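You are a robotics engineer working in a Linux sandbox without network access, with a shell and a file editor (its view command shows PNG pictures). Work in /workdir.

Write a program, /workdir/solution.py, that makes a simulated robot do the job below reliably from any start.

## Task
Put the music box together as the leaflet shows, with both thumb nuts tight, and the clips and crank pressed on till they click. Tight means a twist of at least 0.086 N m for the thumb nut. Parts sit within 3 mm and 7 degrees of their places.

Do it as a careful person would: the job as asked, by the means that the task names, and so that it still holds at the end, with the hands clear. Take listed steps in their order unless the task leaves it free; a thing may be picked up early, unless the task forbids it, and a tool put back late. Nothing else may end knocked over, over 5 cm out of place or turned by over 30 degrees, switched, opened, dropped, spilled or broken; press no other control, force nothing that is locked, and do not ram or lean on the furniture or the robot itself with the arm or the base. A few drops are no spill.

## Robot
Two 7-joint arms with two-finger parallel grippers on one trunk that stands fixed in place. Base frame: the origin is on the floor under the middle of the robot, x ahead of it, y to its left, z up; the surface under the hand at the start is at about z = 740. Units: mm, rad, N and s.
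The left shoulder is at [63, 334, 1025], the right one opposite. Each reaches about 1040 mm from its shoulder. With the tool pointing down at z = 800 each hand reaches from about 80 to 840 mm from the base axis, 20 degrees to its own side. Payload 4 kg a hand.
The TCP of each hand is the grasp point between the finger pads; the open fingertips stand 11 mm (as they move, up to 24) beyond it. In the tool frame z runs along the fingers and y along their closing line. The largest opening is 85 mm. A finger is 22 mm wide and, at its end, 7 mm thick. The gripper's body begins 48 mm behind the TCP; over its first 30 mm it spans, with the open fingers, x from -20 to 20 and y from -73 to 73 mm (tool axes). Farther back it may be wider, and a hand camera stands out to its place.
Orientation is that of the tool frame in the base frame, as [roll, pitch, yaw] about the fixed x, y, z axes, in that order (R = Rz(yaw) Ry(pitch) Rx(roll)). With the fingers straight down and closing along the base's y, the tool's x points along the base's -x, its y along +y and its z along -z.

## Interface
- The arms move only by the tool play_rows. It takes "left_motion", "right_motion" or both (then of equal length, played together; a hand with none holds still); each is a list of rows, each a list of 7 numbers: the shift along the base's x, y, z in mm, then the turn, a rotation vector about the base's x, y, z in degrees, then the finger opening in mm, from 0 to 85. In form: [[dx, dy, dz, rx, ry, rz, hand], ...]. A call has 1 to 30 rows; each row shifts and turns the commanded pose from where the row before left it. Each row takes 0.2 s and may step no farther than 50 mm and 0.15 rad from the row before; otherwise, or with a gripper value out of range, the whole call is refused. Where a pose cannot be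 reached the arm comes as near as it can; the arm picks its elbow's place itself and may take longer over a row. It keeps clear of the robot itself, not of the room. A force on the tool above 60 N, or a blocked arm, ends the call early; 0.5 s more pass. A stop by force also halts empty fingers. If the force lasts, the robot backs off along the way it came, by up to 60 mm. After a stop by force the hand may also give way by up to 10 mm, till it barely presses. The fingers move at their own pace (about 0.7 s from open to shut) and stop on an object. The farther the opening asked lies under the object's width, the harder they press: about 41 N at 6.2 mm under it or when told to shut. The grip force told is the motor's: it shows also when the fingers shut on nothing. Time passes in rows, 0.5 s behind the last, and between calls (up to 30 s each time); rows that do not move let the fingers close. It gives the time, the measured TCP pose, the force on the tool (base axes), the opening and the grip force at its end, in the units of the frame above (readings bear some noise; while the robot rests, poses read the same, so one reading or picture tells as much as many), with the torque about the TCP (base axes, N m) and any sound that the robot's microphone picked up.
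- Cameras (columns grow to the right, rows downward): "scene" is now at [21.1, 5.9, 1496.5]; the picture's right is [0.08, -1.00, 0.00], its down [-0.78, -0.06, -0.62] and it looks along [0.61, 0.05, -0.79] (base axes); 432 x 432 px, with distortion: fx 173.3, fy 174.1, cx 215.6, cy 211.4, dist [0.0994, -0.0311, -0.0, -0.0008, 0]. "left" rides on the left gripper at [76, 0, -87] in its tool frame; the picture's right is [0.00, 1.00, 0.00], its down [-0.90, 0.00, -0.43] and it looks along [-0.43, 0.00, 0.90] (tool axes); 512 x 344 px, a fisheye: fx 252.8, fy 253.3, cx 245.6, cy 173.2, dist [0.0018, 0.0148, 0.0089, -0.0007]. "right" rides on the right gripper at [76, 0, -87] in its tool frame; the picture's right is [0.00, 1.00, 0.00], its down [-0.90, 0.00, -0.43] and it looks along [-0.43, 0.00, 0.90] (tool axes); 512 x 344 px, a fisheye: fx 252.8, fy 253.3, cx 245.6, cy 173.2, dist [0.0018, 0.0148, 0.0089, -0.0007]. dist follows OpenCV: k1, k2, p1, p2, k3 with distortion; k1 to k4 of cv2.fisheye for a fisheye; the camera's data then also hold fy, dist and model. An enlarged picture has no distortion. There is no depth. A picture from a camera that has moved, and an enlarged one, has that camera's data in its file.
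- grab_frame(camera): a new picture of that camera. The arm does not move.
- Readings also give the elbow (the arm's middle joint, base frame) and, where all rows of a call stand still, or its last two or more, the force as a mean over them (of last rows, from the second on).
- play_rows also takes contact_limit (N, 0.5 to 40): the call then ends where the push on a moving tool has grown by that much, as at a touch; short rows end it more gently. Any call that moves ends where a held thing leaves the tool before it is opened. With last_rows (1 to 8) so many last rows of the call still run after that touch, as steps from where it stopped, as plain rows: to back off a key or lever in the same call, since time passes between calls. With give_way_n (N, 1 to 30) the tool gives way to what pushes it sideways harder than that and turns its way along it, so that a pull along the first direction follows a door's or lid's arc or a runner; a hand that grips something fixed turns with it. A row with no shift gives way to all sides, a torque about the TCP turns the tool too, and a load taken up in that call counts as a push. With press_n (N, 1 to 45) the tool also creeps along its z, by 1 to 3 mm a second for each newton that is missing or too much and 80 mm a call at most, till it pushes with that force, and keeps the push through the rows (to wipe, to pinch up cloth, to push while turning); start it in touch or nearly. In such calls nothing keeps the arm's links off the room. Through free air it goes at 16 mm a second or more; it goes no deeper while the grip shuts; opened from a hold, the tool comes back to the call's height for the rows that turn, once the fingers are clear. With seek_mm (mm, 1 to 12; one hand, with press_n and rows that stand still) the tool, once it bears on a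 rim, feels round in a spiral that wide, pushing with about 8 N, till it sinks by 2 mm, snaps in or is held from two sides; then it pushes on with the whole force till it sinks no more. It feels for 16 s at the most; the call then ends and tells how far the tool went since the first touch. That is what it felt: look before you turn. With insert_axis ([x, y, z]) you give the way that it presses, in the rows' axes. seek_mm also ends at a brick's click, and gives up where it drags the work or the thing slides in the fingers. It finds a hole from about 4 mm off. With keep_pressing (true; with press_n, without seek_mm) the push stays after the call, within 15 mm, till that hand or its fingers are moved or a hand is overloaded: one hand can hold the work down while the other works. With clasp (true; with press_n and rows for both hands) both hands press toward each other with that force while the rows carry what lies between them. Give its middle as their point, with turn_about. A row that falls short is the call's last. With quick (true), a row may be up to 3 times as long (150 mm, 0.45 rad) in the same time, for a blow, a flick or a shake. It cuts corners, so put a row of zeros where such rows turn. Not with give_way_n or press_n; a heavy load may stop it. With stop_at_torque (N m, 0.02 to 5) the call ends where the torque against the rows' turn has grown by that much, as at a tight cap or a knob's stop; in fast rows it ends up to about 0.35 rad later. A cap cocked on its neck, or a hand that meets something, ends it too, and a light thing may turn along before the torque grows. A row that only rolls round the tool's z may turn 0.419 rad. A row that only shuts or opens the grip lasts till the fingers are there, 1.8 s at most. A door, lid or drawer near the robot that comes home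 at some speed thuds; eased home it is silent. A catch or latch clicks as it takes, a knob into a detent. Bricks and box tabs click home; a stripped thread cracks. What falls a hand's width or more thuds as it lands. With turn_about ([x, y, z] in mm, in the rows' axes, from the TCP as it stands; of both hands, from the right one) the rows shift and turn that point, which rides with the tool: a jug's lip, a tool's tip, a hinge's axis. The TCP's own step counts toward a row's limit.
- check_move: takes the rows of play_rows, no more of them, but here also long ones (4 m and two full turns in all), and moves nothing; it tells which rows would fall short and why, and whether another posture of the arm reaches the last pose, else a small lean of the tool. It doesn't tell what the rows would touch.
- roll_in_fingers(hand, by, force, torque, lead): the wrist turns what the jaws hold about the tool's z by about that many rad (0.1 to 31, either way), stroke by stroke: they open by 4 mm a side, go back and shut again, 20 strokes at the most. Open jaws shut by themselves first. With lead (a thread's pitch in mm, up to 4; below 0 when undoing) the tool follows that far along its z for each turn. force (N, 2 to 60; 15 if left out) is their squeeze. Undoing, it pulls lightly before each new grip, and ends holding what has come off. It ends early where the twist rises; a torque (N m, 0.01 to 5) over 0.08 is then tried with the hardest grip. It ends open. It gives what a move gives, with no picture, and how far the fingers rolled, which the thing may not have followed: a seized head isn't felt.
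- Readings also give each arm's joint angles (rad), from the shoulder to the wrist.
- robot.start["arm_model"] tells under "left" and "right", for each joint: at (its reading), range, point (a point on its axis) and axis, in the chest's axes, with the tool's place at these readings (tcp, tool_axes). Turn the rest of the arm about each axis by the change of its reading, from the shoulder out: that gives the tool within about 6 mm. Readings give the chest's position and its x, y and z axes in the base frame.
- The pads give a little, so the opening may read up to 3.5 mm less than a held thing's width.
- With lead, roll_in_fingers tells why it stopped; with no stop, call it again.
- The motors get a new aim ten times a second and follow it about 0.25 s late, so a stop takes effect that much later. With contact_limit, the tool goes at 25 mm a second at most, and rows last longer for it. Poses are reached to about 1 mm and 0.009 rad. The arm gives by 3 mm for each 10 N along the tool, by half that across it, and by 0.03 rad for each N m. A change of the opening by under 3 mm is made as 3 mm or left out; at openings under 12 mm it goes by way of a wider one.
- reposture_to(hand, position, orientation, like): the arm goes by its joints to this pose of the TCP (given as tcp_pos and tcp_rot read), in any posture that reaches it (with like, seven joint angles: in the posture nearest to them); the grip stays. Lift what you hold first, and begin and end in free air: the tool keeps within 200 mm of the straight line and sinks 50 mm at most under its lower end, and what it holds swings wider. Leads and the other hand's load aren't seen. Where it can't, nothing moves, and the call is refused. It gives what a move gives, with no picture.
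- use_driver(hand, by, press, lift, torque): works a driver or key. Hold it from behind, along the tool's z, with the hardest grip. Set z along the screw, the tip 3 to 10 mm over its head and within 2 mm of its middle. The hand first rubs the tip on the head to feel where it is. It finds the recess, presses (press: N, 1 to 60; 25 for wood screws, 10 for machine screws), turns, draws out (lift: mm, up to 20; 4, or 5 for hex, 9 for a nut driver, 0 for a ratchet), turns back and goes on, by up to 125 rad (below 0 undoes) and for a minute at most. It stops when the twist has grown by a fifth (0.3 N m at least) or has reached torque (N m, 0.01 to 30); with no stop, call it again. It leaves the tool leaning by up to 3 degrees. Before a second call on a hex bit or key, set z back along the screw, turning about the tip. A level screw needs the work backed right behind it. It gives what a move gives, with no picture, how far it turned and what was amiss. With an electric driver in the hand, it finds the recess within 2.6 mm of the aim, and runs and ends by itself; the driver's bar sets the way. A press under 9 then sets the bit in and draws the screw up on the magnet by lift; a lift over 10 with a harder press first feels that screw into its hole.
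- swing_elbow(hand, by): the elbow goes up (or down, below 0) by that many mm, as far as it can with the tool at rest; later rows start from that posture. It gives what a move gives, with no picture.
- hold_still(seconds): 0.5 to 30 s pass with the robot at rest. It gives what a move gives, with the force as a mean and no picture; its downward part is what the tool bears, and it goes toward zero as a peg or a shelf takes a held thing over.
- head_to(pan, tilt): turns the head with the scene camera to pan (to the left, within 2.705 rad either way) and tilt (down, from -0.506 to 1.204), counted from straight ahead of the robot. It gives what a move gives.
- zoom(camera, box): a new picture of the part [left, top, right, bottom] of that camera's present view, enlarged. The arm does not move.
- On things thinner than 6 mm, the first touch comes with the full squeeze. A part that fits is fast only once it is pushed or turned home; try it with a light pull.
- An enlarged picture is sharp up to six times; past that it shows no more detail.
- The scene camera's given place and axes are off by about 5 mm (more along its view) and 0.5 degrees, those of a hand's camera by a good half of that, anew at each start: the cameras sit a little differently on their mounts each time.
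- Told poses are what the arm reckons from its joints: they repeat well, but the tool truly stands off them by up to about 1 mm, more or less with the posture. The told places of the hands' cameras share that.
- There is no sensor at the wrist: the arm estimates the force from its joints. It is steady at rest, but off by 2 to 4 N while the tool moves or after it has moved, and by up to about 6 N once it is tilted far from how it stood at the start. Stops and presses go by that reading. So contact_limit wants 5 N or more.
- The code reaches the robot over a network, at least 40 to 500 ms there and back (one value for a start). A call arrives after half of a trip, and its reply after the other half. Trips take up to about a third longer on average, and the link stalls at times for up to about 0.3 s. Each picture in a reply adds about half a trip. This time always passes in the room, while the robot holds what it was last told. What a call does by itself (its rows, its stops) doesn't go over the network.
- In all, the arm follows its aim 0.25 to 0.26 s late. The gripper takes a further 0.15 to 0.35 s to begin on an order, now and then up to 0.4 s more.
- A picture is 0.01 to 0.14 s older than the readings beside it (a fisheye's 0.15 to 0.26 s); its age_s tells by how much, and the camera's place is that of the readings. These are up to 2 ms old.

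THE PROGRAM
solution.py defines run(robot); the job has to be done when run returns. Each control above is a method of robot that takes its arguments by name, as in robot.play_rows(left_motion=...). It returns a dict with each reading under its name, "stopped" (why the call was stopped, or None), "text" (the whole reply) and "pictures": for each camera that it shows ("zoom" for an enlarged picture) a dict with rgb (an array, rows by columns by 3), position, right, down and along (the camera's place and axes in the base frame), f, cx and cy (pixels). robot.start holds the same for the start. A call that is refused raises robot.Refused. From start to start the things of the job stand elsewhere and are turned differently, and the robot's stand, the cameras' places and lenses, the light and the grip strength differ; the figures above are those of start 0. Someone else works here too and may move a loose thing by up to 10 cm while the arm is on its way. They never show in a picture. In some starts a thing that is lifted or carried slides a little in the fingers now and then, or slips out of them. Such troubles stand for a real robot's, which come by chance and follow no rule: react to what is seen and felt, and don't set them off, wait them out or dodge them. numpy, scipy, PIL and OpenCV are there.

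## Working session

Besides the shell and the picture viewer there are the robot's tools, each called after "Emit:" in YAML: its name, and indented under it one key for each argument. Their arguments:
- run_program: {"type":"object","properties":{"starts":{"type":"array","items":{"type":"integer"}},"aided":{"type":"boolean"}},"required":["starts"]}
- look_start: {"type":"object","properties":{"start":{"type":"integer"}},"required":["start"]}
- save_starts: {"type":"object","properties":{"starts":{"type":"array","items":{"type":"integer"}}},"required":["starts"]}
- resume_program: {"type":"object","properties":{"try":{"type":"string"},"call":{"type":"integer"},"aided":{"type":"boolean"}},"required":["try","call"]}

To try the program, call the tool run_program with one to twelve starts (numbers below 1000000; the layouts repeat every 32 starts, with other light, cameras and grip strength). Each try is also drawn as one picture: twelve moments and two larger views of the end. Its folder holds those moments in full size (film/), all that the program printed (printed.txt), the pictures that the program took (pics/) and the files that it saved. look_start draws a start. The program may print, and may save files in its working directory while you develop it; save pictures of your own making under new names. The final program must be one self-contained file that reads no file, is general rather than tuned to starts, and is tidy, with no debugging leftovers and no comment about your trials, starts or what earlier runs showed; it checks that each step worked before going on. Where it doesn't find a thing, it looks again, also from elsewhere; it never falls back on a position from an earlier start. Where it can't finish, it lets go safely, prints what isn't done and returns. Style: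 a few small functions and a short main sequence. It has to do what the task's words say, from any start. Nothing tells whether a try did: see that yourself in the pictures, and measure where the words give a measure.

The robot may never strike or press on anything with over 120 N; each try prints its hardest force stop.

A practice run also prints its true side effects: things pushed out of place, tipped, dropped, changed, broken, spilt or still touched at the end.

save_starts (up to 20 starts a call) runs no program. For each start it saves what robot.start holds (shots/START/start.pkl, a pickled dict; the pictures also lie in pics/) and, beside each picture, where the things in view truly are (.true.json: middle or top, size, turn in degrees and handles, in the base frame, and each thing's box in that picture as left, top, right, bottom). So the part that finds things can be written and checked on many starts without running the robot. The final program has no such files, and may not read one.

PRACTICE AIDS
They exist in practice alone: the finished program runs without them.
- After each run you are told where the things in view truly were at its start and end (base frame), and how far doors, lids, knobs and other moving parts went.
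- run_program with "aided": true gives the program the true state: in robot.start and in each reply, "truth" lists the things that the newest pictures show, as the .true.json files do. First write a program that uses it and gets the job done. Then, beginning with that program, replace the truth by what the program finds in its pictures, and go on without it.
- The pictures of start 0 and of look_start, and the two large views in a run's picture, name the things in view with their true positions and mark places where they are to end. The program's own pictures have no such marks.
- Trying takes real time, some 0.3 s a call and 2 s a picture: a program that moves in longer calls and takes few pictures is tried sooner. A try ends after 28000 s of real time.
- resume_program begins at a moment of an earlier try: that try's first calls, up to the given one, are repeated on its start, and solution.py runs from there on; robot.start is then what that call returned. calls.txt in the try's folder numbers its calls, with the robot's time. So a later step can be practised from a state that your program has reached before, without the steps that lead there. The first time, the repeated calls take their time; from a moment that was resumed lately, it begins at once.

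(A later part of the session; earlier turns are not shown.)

Emit:
run_program:
  starts: [1,2,3,7,8,9,10,12,14,16,18]
  aided: true

```text
start 1: the program ran to its end; ended at 132 s after 77 calls; force stops 0; side effects: none; picture: runs/008_start1/film.png
truly, at the start (base frame, mm): pin cylinder middle [670.0, 202.0, 772.0], turned 0.0 degrees; comb block middle [473.0, 290.0, 758.0], turned 126.0 degrees; steel comb middle [487.0, 110.0, 759.0], turned -90.0 degrees; flywheel middle [496.0, -252.0, 767.0], turned -117.0 degrees; trinket drawer middle [478.0, -497.0, 764.0], turned 28.0 degrees; clear cover middle [664.0, -464.0, 789.0], turned 97.0 degrees; bearing clip middle [738.0, -5.0, 752.0], turned 0.0 degrees; bearing clip middle [540.0, 43.0, 754.0], turned 16.0 degrees; thumb nut middle [535.0, 236.0, 755.0], turned -146.0 degrees; thumb nut middle [594.0, 36.0, 755.0], turned 89.0 degrees; crank middle [564.0, -408.0, 763.0], turned 47.0 degrees; music box case middle [617.0, -99.0, 789.0], turned -90.0 degrees; music box work board middle [572.0, -100.0, 758.0], turned -90.0 degrees
truly, at the end (base frame, mm): pin cylinder middle [670.0, 202.0, 772.0], turned 0.0 degrees; comb block middle [473.0, 290.0, 758.0], turned 126.0 degrees; steel comb middle [487.0, 110.0, 759.0], turned -90.0 degrees; flywheel middle [496.0, -252.0, 767.0], turned -117.0 degrees; trinket drawer middle [478.0, -497.0, 764.0], turned 28.0 degrees; clear cover middle [664.0, -464.0, 789.0], turned 97.0 degrees; bearing clip middle [738.0, -5.0, 752.0], turned 0.0 degrees; bearing clip middle [540.0, 43.0, 754.0], turned 16.0 degrees; thumb nut middle [535.0, 236.0, 755.0], turned -146.0 degrees; thumb nut middle [594.0, 36.0, 755.0], turned 89.0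 degrees; crank middle [564.0, -408.0, 763.0], turned 47.0 degrees
True True

start 2: the program ran to its end; ended at 139 s after 77 calls; force stops 0; side effects: none; picture: runs/008_start2/film.png
truly, at the start (base frame, mm): pin cylinder middle [762.0, 317.0, 772.0], turned -2.0 degrees; comb block middle [515.0, 311.0, 758.0], turned 60.0 degrees; steel comb middle [576.0, 232.0, 759.0], turned -92.0 degrees; flywheel middle [512.0, -3.0, 767.0], turned 22.0 degrees; trinket drawer middle [521.0, -332.0, 765.0], turned -136.0 degrees; clear cover middle [800.0, -330.0, 788.0], turned -63.0 degrees; bearing clip middle [528.0, 451.0, 751.0], turned 88.0 degrees; bearing clip middle [811.0, 239.0, 754.0], turned 55.0 degrees; thumb nut middle [579.0, 164.0, 755.0], turned 5.0 degrees; thumb nut middle [527.0, 109.0, 755.0], turned -81.0 degrees; crank middle [654.0, -260.0, 763.0], turned -5.0 degrees; music box case middle [697.0, 18.0, 789.0], turned -92.0 degrees; music box work board middle [652.0, 19.0, 758.0], turned -92.0 degrees
truly, at the end (base frame, mm): pin cylinder middle [762.0, 317.0, 772.0], turned -2.0 degrees; comb block middle [515.0, 311.0, 758.0], turned 60.0 degrees; steel comb middle [576.0, 232.0, 759.0], turned -92.0 degrees; flywheel middle [512.0, -3.0, 767.0], turned 22.0 degrees; trinket drawer middle [521.0, -332.0, 765.0], turned -136.0 degrees; clear cover middle [800.0, -330.0, 788.0], turned -63.0 degrees; bearing clip middle [528.0, 451.0, 751.0], turned 88.0 degrees; bearing clip middle [811.0, 239.0, 754.0], turned 55.0 degrees; thumb nut middle [579.0, 164.0, 755.0], turned 5.0 degrees; thumb nut middle [527.0, 109.0, 755.0], turned -81.0 degrees; crank middle [654.0, -260.0, 763.0], turned -5.0 degrees
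True True

start 3: the program ran to its end; ended at 140 s after 77 calls; force stops 0; side effects: none; picture: runs/008_start3/film.png
truly, at the start (base frame, mm): pin cylinder middle [782.0, 298.0, 772.0], turned -2.0 degrees; comb block middle [709.0, 432.0, 756.0], turned 99.0 degrees; steel comb middle [596.0, 212.0, 759.0], turned -92.0 degrees; flywheel middle [563.0, 13.0, 767.0], turned 4.0 degrees; trinket drawer middle [621.0, -413.0, 761.0], turned -90.0 degrees; clear cover middle [832.0, -319.0, 788.0], turned -25.0 degrees; bearing clip middle [635.0, 291.0, 754.0], turned -176.0 degrees; bearing clip middle [519.0, 354.0, 752.0], turned 178.0 degrees; thumb nut middle [507.0, 231.0, 748.0], turned -29.0 degrees; thumb nut middle [736.0, 315.0, 755.0], turned 67.0 degrees; crank middle [653.0, -285.0, 763.0], turned 39.0 degrees; music box work board middle [674.0, -1.0, 758.0], turned -92.0 degrees; music box case middle [719.0, -2.0, 789.0], turned -92.0 degrees
truly, at the end (base frame, mm): pin cylinder middle [782.0, 298.0, 772.0], turned -2.0 degrees; comb block middle [709.0, 432.0, 756.0], turned 99.0 degrees; steel comb middle [596.0, 212.0, 759.0], turned -92.0 degrees; flywheel middle [563.0, 13.0, 767.0], turned 4.0 degrees; trinket drawer middle [621.0, -413.0, 761.0], turned -90.0 degrees; clear cover middle [832.0, -319.0, 788.0], turned -25.0 degrees; bearing clip middle [635.0, 291.0, 754.0], turned -176.0 degrees; bearing clip middle [519.0, 354.0, 752.0], turned 178.0 degrees; thumb nut middle [507.0, 231.0, 748.0], turned -29.0 degrees; thumb nut middle [736.0, 315.0, 755.0], turned 67.0 degrees; crank middle [653.0, -285.0, 763.0], turned 39.0 degrees
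True True

start 7: the program ran to its end; ended at 104 s after 77 calls; force stops 0; side effects: none; picture: runs/008_start7/film.png
truly, at the start (base frame, mm): pin cylinder middle [658.0, 246.0, 772.0], turned -5.0 degrees; comb block middle [396.0, 112.0, 758.0], turned 89.0 degrees; steel comb middle [468.0, 171.0, 759.0], turned -95.0 degrees; flywheel middle [475.0, -276.0, 767.0], turned -20.0 degrees; trinket drawer middle [447.0, -389.0, 767.0], turned -5.0 degrees; clear cover middle [649.0, -365.0, 789.0], turned 6.0 degrees; bearing clip middle [687.0, 26.0, 754.0], turned 49.0 degrees; bearing clip middle [601.0, 390.0, 748.0], turned 69.0 degrees; thumb nut middle [395.0, 379.0, 748.0], turned -164.0 degrees; thumb nut middle [408.0, 282.0, 755.0], turned 86.0 degrees; crank middle [517.0, -361.0, 763.0], turned -157.0 degrees; music box case middle [578.0, -49.0, 789.0], turned -95.0 degrees; music box work board middle [533.0, -46.0, 758.0], turned -95.0 degrees; music box leaflet middle [836.0, 7.0, 873.0], turned -100.0 degrees
truly, at the end (base frame, mm): pin cylinder middle [658.0, 246.0, 772.0], turned -5.0 degrees; comb block middle [396.0, 112.0, 758.0], turned 89.0 degrees; steel comb middle [468.0, 171.0, 759.0], turned -95.0 degrees; flywheel middle [475.0, -276.0, 767.0], turned -20.0 degrees; trinket drawer middle [447.0, -389.0, 767.0], turned -5.0 degrees; clear cover middle [649.0, -365.0, 789.0], turned 6.0 degrees; bearing clip middle [687.0, 26.0, 754.0], turned 49.0 degrees; bearing clip middle [601.0, 390.0, 748.0], turned 69.0 degrees; thumb nut middle [395.0, 379.0, 748.0], turned -164.0 degrees; thumb nut middle [408.0, 282.0, 755.0], turned 86.0 degrees; crank middle [517.0, -361.0, 763.0], turned -157.0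 degrees
True True

start 8: the program ran to its end; ended at 119 s after 77 calls; force stops 0; side effects: none; picture: runs/008_start8/film.png
truly, at the start (base frame, mm): pin cylinder middle [755.0, 242.0, 772.0], turned 3.0 degrees; comb block middle [522.0, -83.0, 758.0], turned 43.0 degrees; steel comb middle [576.0, 143.0, 759.0], turned -88.0 degrees; flywheel middle [507.0, -200.0, 759.0], turned 48.0 degrees; trinket drawer middle [565.0, -386.0, 761.0], turned 173.0 degrees; clear cover middle [837.0, -390.0, 789.0], turned -177.0 degrees; bearing clip middle [801.0, 343.0, 754.0], turned -29.0 degrees; bearing clip middle [528.0, 26.0, 754.0], turned 153.0 degrees; thumb nut middle [667.0, 201.0, 755.0], turned -65.0 degrees; thumb nut middle [734.0, 370.0, 751.0], turned -17.0 degrees; crank middle [669.0, -343.0, 763.0], turned 154.0 degrees; music box work board middle [668.0, -63.0, 758.0], turned -88.0 degrees
truly, at the end (base frame, mm): pin cylinder middle [755.0, 242.0, 772.0], turned 3.0 degrees; comb block middle [522.0, -83.0, 758.0], turned 43.0 degrees; steel comb middle [576.0, 143.0, 759.0], turned -88.0 degrees; flywheel middle [507.0, -200.0, 759.0], turned 48.0 degrees; trinket drawer middle [565.0, -386.0, 761.0], turned 173.0 degrees; clear cover middle [837.0, -390.0, 789.0], turned -177.0 degrees; bearing clip middle [801.0, 343.0, 754.0], turned -29.0 degrees; bearing clip middle [528.0, 26.0, 754.0], turned 153.0 degrees; thumb nut middle [667.0, 201.0, 755.0], turned -65.0 degrees; thumb nut middle [734.0, 370.0, 751.0], turned -17.0 degrees; crank middle [669.0, -343.0, 763.0], turned 154.0 degrees
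True True

start 9: the program ran to its end; ended at 134 s after 77 calls; force stops 0; side effects: none; picture: runs/008_start9/film.png
truly, at the start (base frame, mm): pin cylinder middle [666.0, 299.0, 772.0], turned 1.0 degrees; comb block middle [736.0, 230.0, 756.0], turned -126.0 degrees; steel comb middle [484.0, 204.0, 759.0], turned -89.0 degrees; flywheel middle [747.0, -36.0, 759.0], turned 110.0 degrees; trinket drawer middle [472.0, -410.0, 761.0], turned -141.0 degrees; clear cover middle [670.0, -353.0, 789.0], turned 108.0 degrees; bearing clip middle [420.0, 108.0, 754.0], turned -2.0 degrees; bearing clip middle [399.0, 356.0, 752.0], turned -179.0 degrees; thumb nut middle [584.0, 222.0, 755.0], turned -141.0 degrees; thumb nut middle [657.0, 176.0, 755.0], turned 157.0 degrees; crank middle [464.0, -276.0, 763.0], turned 166.0 degrees; music box case middle [617.0, -4.0, 789.0], turned -89.0 degrees; music box work board middle [572.0, -5.0, 758.0], turned -89.0 degrees
truly, at the end (base frame, mm): pin cylinder middle [666.0, 299.0, 772.0], turned 1.0 degrees; comb block middle [736.0, 230.0, 756.0], turned -126.0 degrees; steel comb middle [484.0, 204.0, 759.0], turned -89.0 degrees; flywheel middle [747.0, -36.0, 759.0], turned 110.0 degrees; trinket drawer middle [472.0, -410.0, 761.0], turned -141.0 degrees; clear cover middle [670.0, -353.0, 789.0], turned 108.0 degrees; bearing clip middle [420.0, 108.0, 754.0], turned -2.0 degrees; bearing clip middle [399.0, 356.0, 752.0], turned -179.0 degrees; thumb nut middle [584.0, 222.0, 755.0], turned -141.0 degrees; thumb nut middle [657.0, 176.0, 755.0], turned 157.0 degrees; crank middle [464.0, -276.0, 763.0], turned 166.0 degrees
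True True

start 10: the program ran to its end; ended at 113 s after 77 calls; force stops 0; side effects: none; picture: runs/008_start10/film.png
truly, at the start (base frame, mm): pin cylinder middle [704.0, 227.0, 772.0], turned 3.0 degrees; comb block middle [482.0, -42.0, 758.0], turned -19.0 degrees; steel comb middle [526.0, 126.0, 759.0], turned -87.0 degrees; flywheel middle [515.0, -112.0, 767.0], turned -54.0 degrees; trinket drawer middle [533.0, -508.0, 761.0], turned -127.0 degrees; clear cover middle [690.0, -401.0, 789.0], turned 60.0 degrees; bearing clip middle [439.0, 142.0, 748.0], turned 11.0 degrees; bearing clip middle [525.0, 251.0, 754.0], turned -78.0 degrees; thumb nut middle [771.0, 91.0, 755.0], turned -9.0 degrees; thumb nut middle [507.0, 47.0, 755.0], turned 123.0 degrees; crank middle [528.0, -397.0, 763.0], turned 156.0 degrees; music box work board middle [621.0, -79.0, 758.0], turned -87.0 degrees; music box case middle [666.0, -77.0, 789.0], turned -87.0 degrees
truly, at the end (base frame, mm): pin cylinder middle [704.0, 227.0, 772.0], turned 3.0 degrees; comb block middle [482.0, -42.0, 758.0], turned -19.0 degrees; steel comb middle [526.0, 126.0, 759.0], turned -87.0 degrees; flywheel middle [515.0, -112.0, 767.0], turned -54.0 degrees; trinket drawer middle [533.0, -508.0, 761.0], turned -127.0 degrees; clear cover middle [690.0, -401.0, 789.0], turned 60.0 degrees; bearing clip middle [439.0, 142.0, 748.0], turned 11.0 degrees; bearing clip middle [525.0, 251.0, 754.0], turned -78.0 degrees; thumb nut middle [771.0, 91.0, 755.0], turned -9.0 degrees; thumb nut middle [507.0, 47.0, 755.0], turned 123.0 degrees; crank middle [528.0, -397.0, 763.0], turned 156.0 degrees
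True True

start 12: the program ran to its end; ended at 149 s after 77 calls; force stops 0; side effects: none; picture: runs/008_start12/film.png
truly, at the start (base frame, mm): pin cylinder middle [695.0, 354.0, 772.0], turned -1.0 degrees; comb block middle [482.0, 50.0, 758.0], turned 144.0 degrees; steel comb middle [511.0, 265.0, 759.0], turned -91.0 degrees; flywheel middle [762.0, 110.0, 759.0], turned -7.0 degrees; trinket drawer middle [463.0, -353.0, 761.0], turned -175.0 degrees; clear cover middle [698.0, -324.0, 788.0], turned -2.0 degrees; bearing clip middle [777.0, 179.0, 748.0], turned -10.0 degrees; bearing clip middle [451.0, 401.0, 754.0], turned -64.0 degrees; thumb nut middle [545.0, 469.0, 755.0], turned 100.0 degrees; thumb nut middle [642.0, 255.0, 755.0], turned -81.0 degrees; crank middle [569.0, -245.0, 763.0], turned 68.0 degrees; music box work board middle [592.0, 54.0, 758.0], turned -91.0 degrees; music box case middle [637.0, 53.0, 789.0], turned -91.0 degrees
truly, at the end (base frame, mm): pin cylinder middle [695.0, 354.0, 772.0], turned -1.0 degrees; comb block middle [482.0, 50.0, 758.0], turned 144.0 degrees; steel comb middle [511.0, 265.0, 759.0], turned -91.0 degrees; flywheel middle [762.0, 110.0, 759.0], turned -7.0 degrees; trinket drawer middle [463.0, -353.0, 761.0], turned -175.0 degrees; clear cover middle [698.0, -324.0, 788.0], turned -2.0 degrees; bearing clip middle [777.0, 179.0, 748.0], turned -10.0 degrees; bearing clip middle [451.0, 401.0, 754.0], turned -64.0 degrees; thumb nut middle [545.0, 469.0, 755.0], turned 100.0 degrees; thumb nut middle [642.0, 255.0, 755.0], turned -81.0 degrees; crank middle [569.0, -245.0, 763.0], turned 68.0 degrees
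False True

start 14: the program ran to its end; ended at 140 s after 77 calls; force stops 0; side effects: none; picture: runs/008_start14/film.png
truly, at the start (base frame, mm): pin cylinder middle [710.0, 228.0, 772.0], turned -2.0 degrees; comb block middle [450.0, 192.0, 758.0], turned 88.0 degrees; steel comb middle [524.0, 143.0, 759.0], turned -92.0 degrees; flywheel middle [765.0, -284.0, 759.0], turned 50.0 degrees; trinket drawer middle [485.0, -437.0, 765.0], turned -173.0 degrees; clear cover middle [625.0, -424.0, 789.0], turned 99.0 degrees; bearing clip middle [483.0, 255.0, 754.0], turned 153.0 degrees; bearing clip middle [764.0, 329.0, 754.0], turned -42.0 degrees; thumb nut middle [630.0, 74.0, 755.0], turned -169.0 degrees; thumb nut middle [739.0, 101.0, 755.0], turned 101.0 degrees; crank middle [744.0, -348.0, 755.0], turned -95.0 degrees; music box case middle [646.0, -71.0, 789.0], turned -92.0 degrees; music box work board middle [601.0, -70.0, 758.0], turned -92.0 degrees
truly, at the end (base frame, mm): pin cylinder middle [710.0, 228.0, 772.0], turned -2.0 degrees; comb block middle [450.0, 192.0, 758.0], turned 88.0 degrees; steel comb middle [524.0, 143.0, 759.0], turned -92.0 degrees; flywheel middle [765.0, -284.0, 759.0], turned 50.0 degrees; trinket drawer middle [485.0, -437.0, 765.0], turned -173.0 degrees; clear cover middle [625.0, -424.0, 789.0], turned 99.0 degrees; bearing clip middle [483.0, 255.0, 754.0], turned 153.0 degrees; bearing clip middle [764.0, 329.0, 754.0], turned -42.0 degrees; thumb nut middle [630.0, 74.0, 755.0], turned -169.0 degrees; thumb nut middle [739.0, 101.0, 755.0], turned 101.0 degrees; crank middle [744.0, -348.0, 755.0], turned -95.0 degrees
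False True

start 16: the program ran to its end; ended at 119 s after 77 calls; force stops 0; side effects: none; picture: runs/008_start16/film.png
truly, at the start (base frame, mm): pin cylinder middle [687.0, 347.0, 772.0], turned -2.0 degrees; comb block middle [733.0, 192.0, 758.0], turned -109.0 degrees; steel comb middle [501.0, 262.0, 759.0], turned -92.0 degrees; flywheel middle [430.0, 145.0, 767.0], turned 175.0 degrees; trinket drawer middle [517.0, -278.0, 765.0], turned -14.0 degrees; clear cover middle [723.0, -309.0, 787.0], turned -125.0 degrees; bearing clip middle [587.0, 370.0, 754.0], turned -3.0 degrees; bearing clip middle [541.0, 354.0, 754.0], turned 69.0 degrees; thumb nut middle [526.0, 184.0, 755.0], turned -17.0 degrees; thumb nut middle [631.0, 479.0, 748.0], turned 171.0 degrees; crank middle [475.0, -369.0, 752.0], turned -74.0 degrees; music box case middle [623.0, 48.0, 789.0], turned -92.0 degrees; music box work board middle [578.0, 49.0, 758.0], turned -92.0 degrees
truly, at the end (base frame, mm): pin cylinder middle [687.0, 347.0, 772.0], turned -2.0 degrees; comb block middle [733.0, 192.0, 758.0], turned -109.0 degrees; steel comb middle [501.0, 262.0, 759.0], turned -92.0 degrees; flywheel middle [430.0, 145.0, 767.0], turned 175.0 degrees; trinket drawer middle [517.0, -278.0, 765.0], turned -14.0 degrees; clear cover middle [723.0, -309.0, 787.0], turned -125.0 degrees; bearing clip middle [587.0, 370.0, 754.0], turned -3.0 degrees; bearing clip middle [541.0, 354.0, 754.0], turned 69.0 degrees; thumb nut middle [526.0, 184.0, 755.0], turned -17.0 degrees; thumb nut middle [631.0, 479.0, 748.0], turned 171.0 degrees; crank middle [475.0, -369.0, 752.0], turned -74.0 degrees
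True True

start 18: the program ran to its end; ended at 133 s after 77 calls; force stops 0; side effects: none; picture: runs/008_start18/film.png
truly, at the start (base frame, mm): pin cylinder middle [628.0, 289.0, 772.0], turned 2.0 degrees; comb block middle [705.0, -98.0, 757.0], turned 6.0 degrees; steel comb middle [447.0, 192.0, 759.0], turned -88.0 degrees; flywheel middle [398.0, -450.0, 759.0], turned 50.0 degrees; trinket drawer middle [498.0, -385.0, 767.0], turned -102.0 degrees; clear cover middle [675.0, -373.0, 789.0], turned 169.0 degrees; bearing clip middle [585.0, 154.0, 754.0], turned -36.0 degrees; bearing clip middle [387.0, 314.0, 754.0], turned 11.0 degrees; thumb nut middle [658.0, 138.0, 755.0], turned 90.0 degrees; thumb nut middle [494.0, 128.0, 755.0], turned -60.0 degrees; crank middle [484.0, -298.0, 763.0], turned -72.0 degrees; music box case middle [582.0, -14.0, 789.0], turned -88.0 degrees; music box work board middle [537.0, -15.0, 758.0], turned -88.0 degrees
truly, at the end (base frame, mm): pin cylinder middle [628.0, 289.0, 772.0], turned 2.0 degrees; comb block middle [705.0, -98.0, 757.0], turned 6.0 degrees; steel comb middle [447.0, 192.0, 759.0], turned -88.0 degrees; flywheel middle [398.0, -450.0, 759.0], turned 50.0 degrees; trinket drawer middle [498.0, -385.0, 767.0], turned -102.0 degrees; clear cover middle [675.0, -373.0, 789.0], turned 169.0 degrees; bearing clip middle [585.0, 154.0, 754.0], turned -36.0 degrees; bearing clip middle [387.0, 314.0, 754.0], turned 11.0 degrees; thumb nut middle [658.0, 138.0, 755.0], turned 90.0 degrees; thumb nut middle [494.0, 128.0, 755.0], turned -60.0 degrees; crank middle [484.0, -298.0, 763.0], turned -72.0 degrees
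True True
```

```bash
cd /workdir && ls -la && ls runs data src
```

```text
total 132
drwxr-xr-x 10 agent agent  4096 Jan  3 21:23 .
drwxr-xr-x 22 root  root   4096 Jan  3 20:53 ..
-rw-r--r--  1 agent agent  1681 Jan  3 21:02 base0.py
-rw-r--r--  1 agent agent   265 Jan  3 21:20 build.py
-rw-r--r--  1 agent agent   442 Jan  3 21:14 cal0.pkl
drwxr-xr-x  2 agent agent  4096 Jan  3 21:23 data
-rw-r--r--  1 agent agent   459 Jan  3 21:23 dd.py
-rw-r--r--  1 agent agent  2345 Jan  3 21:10 dev.py
-rw-r--r--  1 agent agent  2558 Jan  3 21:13 dv.py
drwxr-xr-x  5 agent agent  4096 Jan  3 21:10 keep
-rw-r--r--  1 agent agent  2248 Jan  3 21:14 m_case.py
-rw-r--r--  1 agent agent  1414 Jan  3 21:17 m_fing.py
-rw-r--r--  1 agent agent   719 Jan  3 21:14 m_parts.py
-rw-r--r--  1 agent agent  3144 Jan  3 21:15 m_parts2.py
-rw-r--r--  1 agent agent   588 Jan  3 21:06 mont.py
drwxr-xr-x  2 agent agent  4096 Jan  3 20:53 pics
drwxr-xr-x 21 agent agent  4096 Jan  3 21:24 runs
drwxr-xr-x 22 agent agent  4096 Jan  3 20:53 shots
-rw-r--r--  1 agent agent 33310 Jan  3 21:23 solution.py
drwxr-xr-x  2 agent agent  4096 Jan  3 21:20 src
drwxr-xr-x  3 agent agent  4096 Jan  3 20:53 start0
-rw-r--r--  1 agent agent   829 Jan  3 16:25 tab.py
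drwxr-xr-x  2 agent agent  4096 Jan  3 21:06 v
-rw-r--r--  1 agent agent  3064 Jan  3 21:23 x_collect.py
data:
0.pkl
5.pkl
6.pkl

runs:
002_start1
003_start0
004_start0
005_start0
006_start0
007_start0
007_start5
007_start6
008_start1
008_start10
008_start12
008_start14
008_start16
008_start18
008_start2
008_start3
008_start7
008_start8
008_start9

src:
10_geometry.py
20_parts.py
30_vision.py
40_arms.py
```

```bash
cd /workdir && cat src/10_geometry.py src/20_parts.py
```

```text
"""Puts the music box together as its leaflet shows.

Every part is described as a few solids. Poses come from fitting these solids to enlarged camera pictures;
grasps are planned so that the hand is clear both where a part lies and where it goes. Lengths are in mm.
"""
import itertools
from dataclasses import dataclass, field

import cv2
import numpy as np
from scipy.spatial.transform import Rotation

# ---------------------------------------------------------------- poses (4 x 4 matrices)

X, Y, Z = AXES = np.eye(3)
inv = np.linalg.inv


def norm(v):
    return np.linalg.norm(v, axis=-1)


def unit(v):
    return v / np.maximum(norm(v), 1e-9)[..., None]


def dot(a, b):
    return (a * b).sum(-1)


def frame(place=(0, 0, 0), axes=AXES):
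    pose = np.eye(4)
    pose[:3, :3], pose[:3, 3] = axes, place
    return pose


def turn(axis, degrees):
    return frame(axes=cv2.Rodrigues(unit(np.asarray(axis, float)) * np.radians(degrees))[0])


def apply(pose, points):
    return np.asarray(points) @ pose[:3, :3].T + pose[:3, 3]


def rotvec(pose):
    return Rotation.from_matrix(pose[..., :3, :3]).as_rotvec()


def between(a, b):
    """The angle between two directions, in degrees."""
    return np.degrees(np.arccos(np.clip(dot(unit(a), unit(b)), -1, 1)))


def tipping(a, b):
    """The shortest turn that takes direction a to direction b."""
    axis = np.cross(a, b)
    return turn(axis if norm(axis) > 1e-6 else np.cross(a, AXES[np.argmin(np.abs(a))]), between(a, b))


def nudged(pose, twist, about):
    """The pose, turned about a point by twist[:3] (rad) and shifted by twist[3:]."""
    return frame(about + twist[3:], cv2.Rodrigues(np.array(twist[:3], float))[0]) @ frame(-about) @ pose


def twist_between(a, b, about):
    """The twist with which nudged(a, twist, about) is b."""
    change = b @ inv(a)
    return np.r_[rotvec(change), apply(change, about) - about]


def spread(low, high, step):
    """The middles of equal pieces, about one step long, between two values."""
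    count = max(1, round(abs(high - low) / step))
    return low + (high - low) * (np.arange(count) + 0.5) / count


# ---------------------------------------------------------------- solids

@dataclass
class Box:
    """A box between two corners, with rounded edges (one radius, or one for each axis)."""
    low: tuple
    high: tuple
    colour: str
    fillet: object = 0.0

    def edges(self, step):
        """Yields point, tangent, the normals of the two faces that meet there, and the radius of the rounding."""
        ends, fillet = np.array([self.low, self.high], float), self.fillet * np.ones(3)
        for (a, b, c), i, j in itertools.product(((0, 1, 2), (1, 2, 0), (2, 0, 1)), (0, 1), (0, 1)):
            low, high = ends[:, a] + max(fillet[b], fillet[c]) * np.array([1, -1])
            for along in spread(low, high, step) if high > low + 1 else ():
                point = along * AXES[a] + ends[i, b] * AXES[b] + ends[j, c] * AXES[c]
                yield point, AXES[a], (2 * i - 1) * AXES[b], (2 * j - 1) * AXES[c], fillet[a]

    def skin(self, step):
        """Yields point and normal all over the surface."""
        ends = np.array([self.low, self.high], float)
        for (a, b, c), i in itertools.product(((0, 1, 2), (1, 2, 0), (2, 0, 1)), (0, 1)):
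            for u, v in itertools.product(spread(*ends[:, b], step), spread(*ends[:, c], step)):
                yield ends[i, a] * AXES[a] + u * AXES[b] + v * AXES[c], (2 * i - 1) * AXES[a]


@dataclass
class Lathe:
    """A turned solid along one of the axes; its profile lists (height, radius)."""
    origin: tuple
    axis: int
    profile: list
    colour: str

    def ring(self, height, radius, step):
        along, u, v = np.roll(AXES, -self.axis, 0)
        for angle in spread(0, 2 * np.pi, min(step / radius, 0.5)):
            out = np.cos(angle) * u + np.sin(angle) * v
            yield self.origin + height * along + radius * out, along, out

    def outline(self):
        corners = np.array([(self.profile[0][0], 0), *self.profile, (self.profile[-1][0], 0)], float)
        return corners, unit(np.diff(corners, axis=0)[:, ::-1] * (-1, 1))

    def edges(self, step):
        corners, normals = self.outline()
        for (height, radius), first, second in zip(corners[1:], normals, normals[1:]):
            for point, along, out in self.ring(height, radius, step):
                yield point, np.cross(along, out), first @ (along, out), second @ (along, out), 0.0
        for (low, radius), (high, other) in zip(corners, corners[1:]):
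            if high - low > max(2, 4 * abs(radius - other)):
                for height, side in itertools.product(spread(low, high, step * 0.6), (1, -1)):
                    here = np.interp(height, (low, high), (radius, other))
                    yield self.origin + height * AXES[self.axis], side * AXES[self.axis], 0 * X, 0 * X, here

    def skin(self, step):
        corners, normals = self.outline()
        for a, b, normal in zip(corners, corners[1:], normals):
            for share in spread(0, 1, step / norm(b - a)) if norm(b - a) > step / 3 else ():
                for point, along, out in self.ring(*(a + share * (b - a)), step):
                    yield point, normal @ (along, out)


@dataclass
class Hole:
    """The mouth of a round hole in a face."""
    origin: tuple
    normal: np.ndarray
    radius: float
    colour: str = ''

    def edges(self, step):
        for point, along, out in Lathe(self.origin, np.argmax(np.abs(self.normal)), [], '').ring(0, self.radius, step / 2):
            yield point, np.cross(along, out), self.normal, self.normal, 0.0


@dataclass
class Panel:
    """A rectangle that shows on a face."""
    low: tuple
    high: tuple
    normal: np.ndarray
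    colour: str = ''

    def edges(self, step):
        for point, tangent, first, second, _ in Box(self.low, self.high, '').edges(step):
            if dot(first + second, self.normal) > 0:
                yield point, tangent, self.normal, self.normal, 0.0


class Shape:
    """Solids that make one thing, with points along its edges and over its surface."""

    def __init__(self, solids, step=None):
        self.solids = solids
        filled = [s for s in solids if s.colour]
        self.boxes = np.array([(s.low, s.high) for s in filled if isinstance(s, Box)], float).reshape(-1, 2, 3)
        self.rods = np.array([(*s.origin, *AXES[s.axis], a[0], b[0], min(a[1], b[1])) for s in filled if isinstance(s, Lathe)
                              for a, b in zip(s.profile, s.profile[1:]) if b[0] > a[0]], float).reshape(-1, 9)
        if step:
            self.sample_edges(step)
            self.sample_skin(filled, step * 1.3)

    def sample_edges(self, step):
        edges = [np.array(column, float) for column in zip(*(e for s in self.solids for e in s.edges(step)))]
        point, _, first, second, radius = edges
        over_first, over_second, over_both = (self.contains(point + 0.2 * (a * first + b * second))
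                                              for a, b in ((1, -1), (-1, 1), (1, 1)))
        flat = dot(first, second) > 0.99
        inner = over_both & (over_first != over_second)
        keep = (norm(first) == 0) | flat | inner | ~(over_first | over_second | over_both)
        first[inner & over_first] *= -1
        second[inner & over_second] *= -1
        radius[inner] = 0
        self.edges = [column[keep] for column in (*edges, flat)]

    def sample_skin(self, filled, step):
        point, normal, colour = map(np.array, zip(*((p, n, s.colour) for s in filled for p, n in s.skin(step))))
        keep = ~self.contains(point + 0.2 * normal)
        for hole in (s for s in self.solids if isinstance(s, Hole)):
            keep &= norm(point - hole.origin) > hole.radius + 0.5
        self.skin = point[keep], normal[keep], colour[keep]
        self.cloud = np.vstack([point[keep], self.edges[0][norm(self.edges[2]) > 0]])
        self.middle = (self.cloud.min(0) + self.cloud.max(0)) / 2
        self.radius = norm(self.cloud - self.middle).max()

    def distance(self, points):
        """How far points are outside the solids (below 0: inside)."""
        points = points[..., None, :]
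        out = np.maximum(self.boxes[:, 0] - points, points - self.boxes[:, 1])
        offset = points - self.rods[:, :3]
        along = dot(offset, self.rods[:, 3:6])
        across = norm(offset - along[..., None] * self.rods[:, 3:6]) - self.rods[:, 8]
        to_rods = np.maximum(across, np.maximum(self.rods[:, 6] - along, along - self.rods[:, 7]))
        return np.concatenate([norm(np.maximum(out, 0)) + np.minimum(out.max(-1), 0), to_rods], -1).min(-1)

    def contains(self, points):
        return self.distance(points) < 0

    def hides(self, points, eye, margin=0.0):
        """Which points the solids, grown by a margin, hide from an eye."""
        start = points[:, None]
        ray = eye - start + 1e-7
        a, b = (self.boxes[:, 0] - margin - start) / ray, (self.boxes[:, 1] + margin - start) / ray
        hidden = (np.maximum(np.minimum(a, b).max(-1), 0) < np.minimum(np.maximum(a, b).min(-1), 1)).any(1)
        if len(self.rods):
            offset, axis = start - self.rods[:, :3], self.rods[:, 3:6]
            at, rate = dot(offset, axis), dot(ray, axis)
            a, b = (self.rods[:, 6] - margin - at) / rate, (self.rods[:, 7] + margin - at) / rate
            square = dot(ray, ray) - rate ** 2 + 1e-9
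            middle = (at * rate - dot(offset, ray)) / square
            half = np.sqrt(np.maximum(middle ** 2 - (dot(offset, offset) - at ** 2 - (self.rods[:, 8] + margin) ** 2) / square, 0))
            hidden |= (np.maximum(np.maximum(np.minimum(a, b), middle - half), 0) < np.minimum(np.maximum(a, b), middle + half)).any(1)
        return hidden

    def outline(self, eye, most=None):
        """Points, tangents and weights of the edges that an eye sees."""
        point, tangent, first, second, radius, flat = self.edges
        sight = unit(eye - point)
        facing_first, facing_second = dot(first, sight), dot(second, sight)
        smooth = norm(first) == 0
        rim = smooth | (facing_first * facing_second < 0)
        chosen = np.flatnonzero(rim | (np.minimum(facing_first, facing_second) > 0.15))
        if most:
            chosen = chosen[::len(chosen) // most + 1]
        point, tangent, first, second, radius, flat, sight, smooth, rim = (c[chosen] for c in (*self.edges, sight, smooth, rim))
        both = first + second
        out = unit(np.cross(tangent, sight))
        out = np.where(rim[:, None], out * np.where(smooth | (dot(out, both) > 0), 1, -1)[:, None], unit(both))
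        probe = point + np.where(smooth[:, None], (radius[:, None] + 0.15) * out, 0.15 * both)
        seen = ~self.hides(probe, eye)
        weight = np.where(rim | flat, 1.0, np.where(dot(first, second) > 0.5, 0.2, 0.35))
        return (point + radius[:, None] * (out - both))[seen], tangent[seen], weight[seen]


# ---------------------------------------------------------------- the kit (x to the back, y to the left, z up)

TABLE_Z = 740.0
MAT_Z = TABLE_Z + 8
POSTS = (18, 50), (18, -62)
STUDS = (-34, 16), (-34, -32)
BUSH = -26, 69


def rod(origin, axis, low, high, radius, colour, bevel=0.0):
    ends = [(low, radius - bevel), (low + bevel, radius), (high - bevel, radius), (high, radius - bevel)]
    return Lathe(origin, axis, ends if bevel else ends[1:3], colour)


def mirrored(low, high, axis, *rest):
    """A box and its mirror image."""
    flip = 1 - 2 * AXES[axis]
    return [Box(low, high, *rest), Box(np.minimum(flip * low, flip * high), np.maximum(flip * low, flip * high), *rest)]


def radial(axis, count=24):
    return [(turn(AXES[axis], 360 * i / count))[:3, (axis + 1) % 3] for i in range(count)]


def spins(axis, count):
    return [turn(axis, 360 * i / count) for i in range(count)]


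@dataclass(eq=False)
class Kind:
    """One kind of part."""
    name: str
    shape: Shape
    colour: str     # the colour it is first spotted by
    twins: list     # the turns that leave it looking the same
    ups: list       # its directions that may point up when it lies still
    pinches: list   # the ways to take it: middle, closing lines, width
    grasps: object = None


O = 0, 0, 0
CASE = Shape([
    Box((-68, -105, 3), (68, 105, 39), 'walnut', 3), Box((-49.9, -85, 37), (49.9, 85, 45.9), 'steel', 0.8),
    Panel((-68, -27.6, 8.4), (-68, 27.6, 32), -X), Panel((-68.3, -94.3, 14.5), (-68.3, -38, 27.3), -X),
    Lathe((*BUSH, 0), 2, [(45.9, 7.85), (62, 7)], 'steel'), Hole((*BUSH, 62), Z, 2.55),
    *(Lathe((*stud, 0), 2, [(45.9, 2.87), (81.2, 2.87), (82, 2.1)], 'steel') for stud in STUDS),
    *(Box((x + a, y - 3.9, 45.9), (x + b, y + 3.9, top), 'steel', 0.5)
      for x, y in POSTS for a, b, top in ((-13, -3.3, 76), (-3.3, 3.3, 67), (3.3, 12.8, 76)))], 3)
CYLINDER = Kind('pin cylinder', Shape([
    rod(O, 1, -119, 63.5, 2.8, 'steel'), rod(O, 1, -51.6, 51.6, 5.1, 'steel'),
    rod(O, 1, -43, 41.5, 15.9, 'brass'), rod(O, 1, 41.5, 45.7, 17.3, 'brass')], 2.5),
    'brass', spins(Y, 24), [Z], [((0, y, 0), radial(1), 32) for y in (0, -20, 20)])
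CLIP = Kind('bearing clip', Shape([
    Box((-16.7, -6, 7.5), (16.7, 6, 17), 'black', 1), *mirrored((13.2, -6, 0), (16.7, 6, 9), 0, 'black', 0.8)], 1.2),
    'black', spins(Z, 2), [Y, Z, -Z, X], [((0, 0, 9), [X, -X], 33.5), ((0, 0, 12), [Y, -Y], 12)])
FLYWHEEL = Kind('flywheel', Shape([
    Lathe(O, 2, [(0, 1.6), (0.6, 2.2), (24, 2.2)], 'steel'), rod(O, 2, 24, 36, 11, 'red', 1), rod(O, 2, 36, 38, 3, 'red')], 1.2),
    'red', spins(Z, 24), [Z, unit(X + 0.37 * Z), X, -Z], [((0, 0, 30), radial(2), 22)])
BLOCK = Kind('comb block', Shape([
    Box((-11, -35, 0), (11, 35, 20), 'copper', 0.6),
    *(Hole((0, y, z), side, 3.4) for y in (-24, 24) for z, side in ((0, -Z), (20, Z)))], 2),
    'copper', spins(Z, 2), [Z, X, Y], [((0, 0, 10), [X, -X], 22), ((0, 0, 10), [Y, -Y], 70)])
COMB = Kind('steel comb', Shape([
    Box((-11, -35, 0), (10.8, 35, 6), 'steel', 0.5), Box((10.8, -33.7, 3.2), (33.3, 33.7, 5), 'steel'),
    *(Hole((0, y, z), side, 3.45) for y in (-24, 24) for z, side in ((0, -Z), (6, Z)))], 2),
    'steel', spins(Z, 1), [Z, -Z], [((0, 0, 3), [Y, -Y], 70)])
NUT = Kind('thumb nut', Shape([
    rod(O, 2, 0, 15, 11.15, 'brass', 1.7), Hole((0, 0, 15), Z, 3.28), Hole(O, -Z, 3.28)], 1.2),
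    'brass', spins(Z, 24), [Z, X], [((0, 0, 7.5), radial(2), 22)])
DRAWER = Kind('trinket drawer', Shape([
    Box((0, -27, 0), (66, 27, 3), 'pine', 1), *mirrored((0, 24, 3), (66, 27, 22), 1, 'pine', 1),
    Box((63, -24, 3), (66, 24, 22), 'pine', 1), Box((-6, -30.8, -2), (0, 30.8, 26), 'copper', 1.5),
    Lathe((0, 0, 12), 0, [(-18.2, 4.4), (-16.8, 5.9), (-14.2, 5.9), (-12.2, 3), (-6, 3)], 'brass')], 2.5),
    'copper', spins(Z, 1), [Z, -Z, Y, -Y], [((x, 0, 11), [Y, -Y], 54) for x in (18, 34, 50)])
CRANK = Kind('crank', Shape([
    rod(O, 2, 0, 17.2, 8, 'brass'), Hole(O, -Z, 3.3), Box((0, -4.6, 12.7), (30.3, 4.6, 16.4), 'brass', 0.6),
    Lathe((26, 0, 0), 2, [(16.4, 4), (19.3, 6.4), (36.3, 6.4), (39.1, 4)], 'black')], 1.2),
    'brass', spins(Z, 1), [unit(Z - 0.57 * X), Y, -Y, unit(X + 0.2 * Z), -unit(X + 0.1 * Z), -unit(Z - 0.9 * X)],
    [((0, 0, 8), radial(2), 16), ((26, 0, 28), radial(2), 13)])
COVER = Kind('clear cover', Shape([
    Box((-54, -89, 0), (54, 89, 61.5), 'glass'),
    Lathe(O, 2, [(61.5, 8.5), (63.5, 5.4), (69.8, 5.4), (72.8, 8.6), (80.4, 8.6), (82, 7.1)], 'brass')], 3),
    'brass', spins(Z, 1), [Z], [((0, 0, 76.5), radial(2), 17.4)])


# ---------------------------------------------------------------- the gripper (tool axes)

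OPEN = 85.0


def tip_of(gap):
    """How far the fingertips stand beyond the TCP."""
    return np.sqrt(57.15 ** 2 - (gap / 2 - 5.2) ** 2) - 32.3


def pads(gap):
    half, tip = gap / 2, tip_of(gap)
    return Shape([*mirrored((-10.85, half, tip - 37.2), (10.85, half + 6.6, tip - 12), 1, 'black'),
                  *mirrored((-10.85, half, tip - 17), (10.85, half + 6.6, tip), 1, 'black', (0, 5, 0))], 1)


def finger_solids(gap):
    half, tip = gap / 2, tip_of(gap)
    sizes = ((11, 0, 7.5, 38, 0), (7.5, 7, 15, 45, 5), (15, 1, 22, 55, 38), (15, 1, 34, 65, 44),
             (20, 0, max(34, 52 - half), 80, 56), (20, 0, max(34, 68 - half), 120, 72))
    return [box for x, inner, outer, back, front in sizes
            for box in mirrored((-x, half + inner, tip - back), (x, half + outer, tip - front), 1, 'black')]


BODY = Shape([Box((-20, -42, -100), (20, 42, -48), 'black'), Box((-56, -20, -122), (-20, 20, -85), 'black'),
              Box((38, -15, -130), (103, 15, -85), 'black'), Box((38, -45, -175), (85, 45, -138), 'black'),
              rod(O, 2, -220, -100, 39, 'black'), rod(O, 2, -370, -220, 58, 'black')], 14)
```

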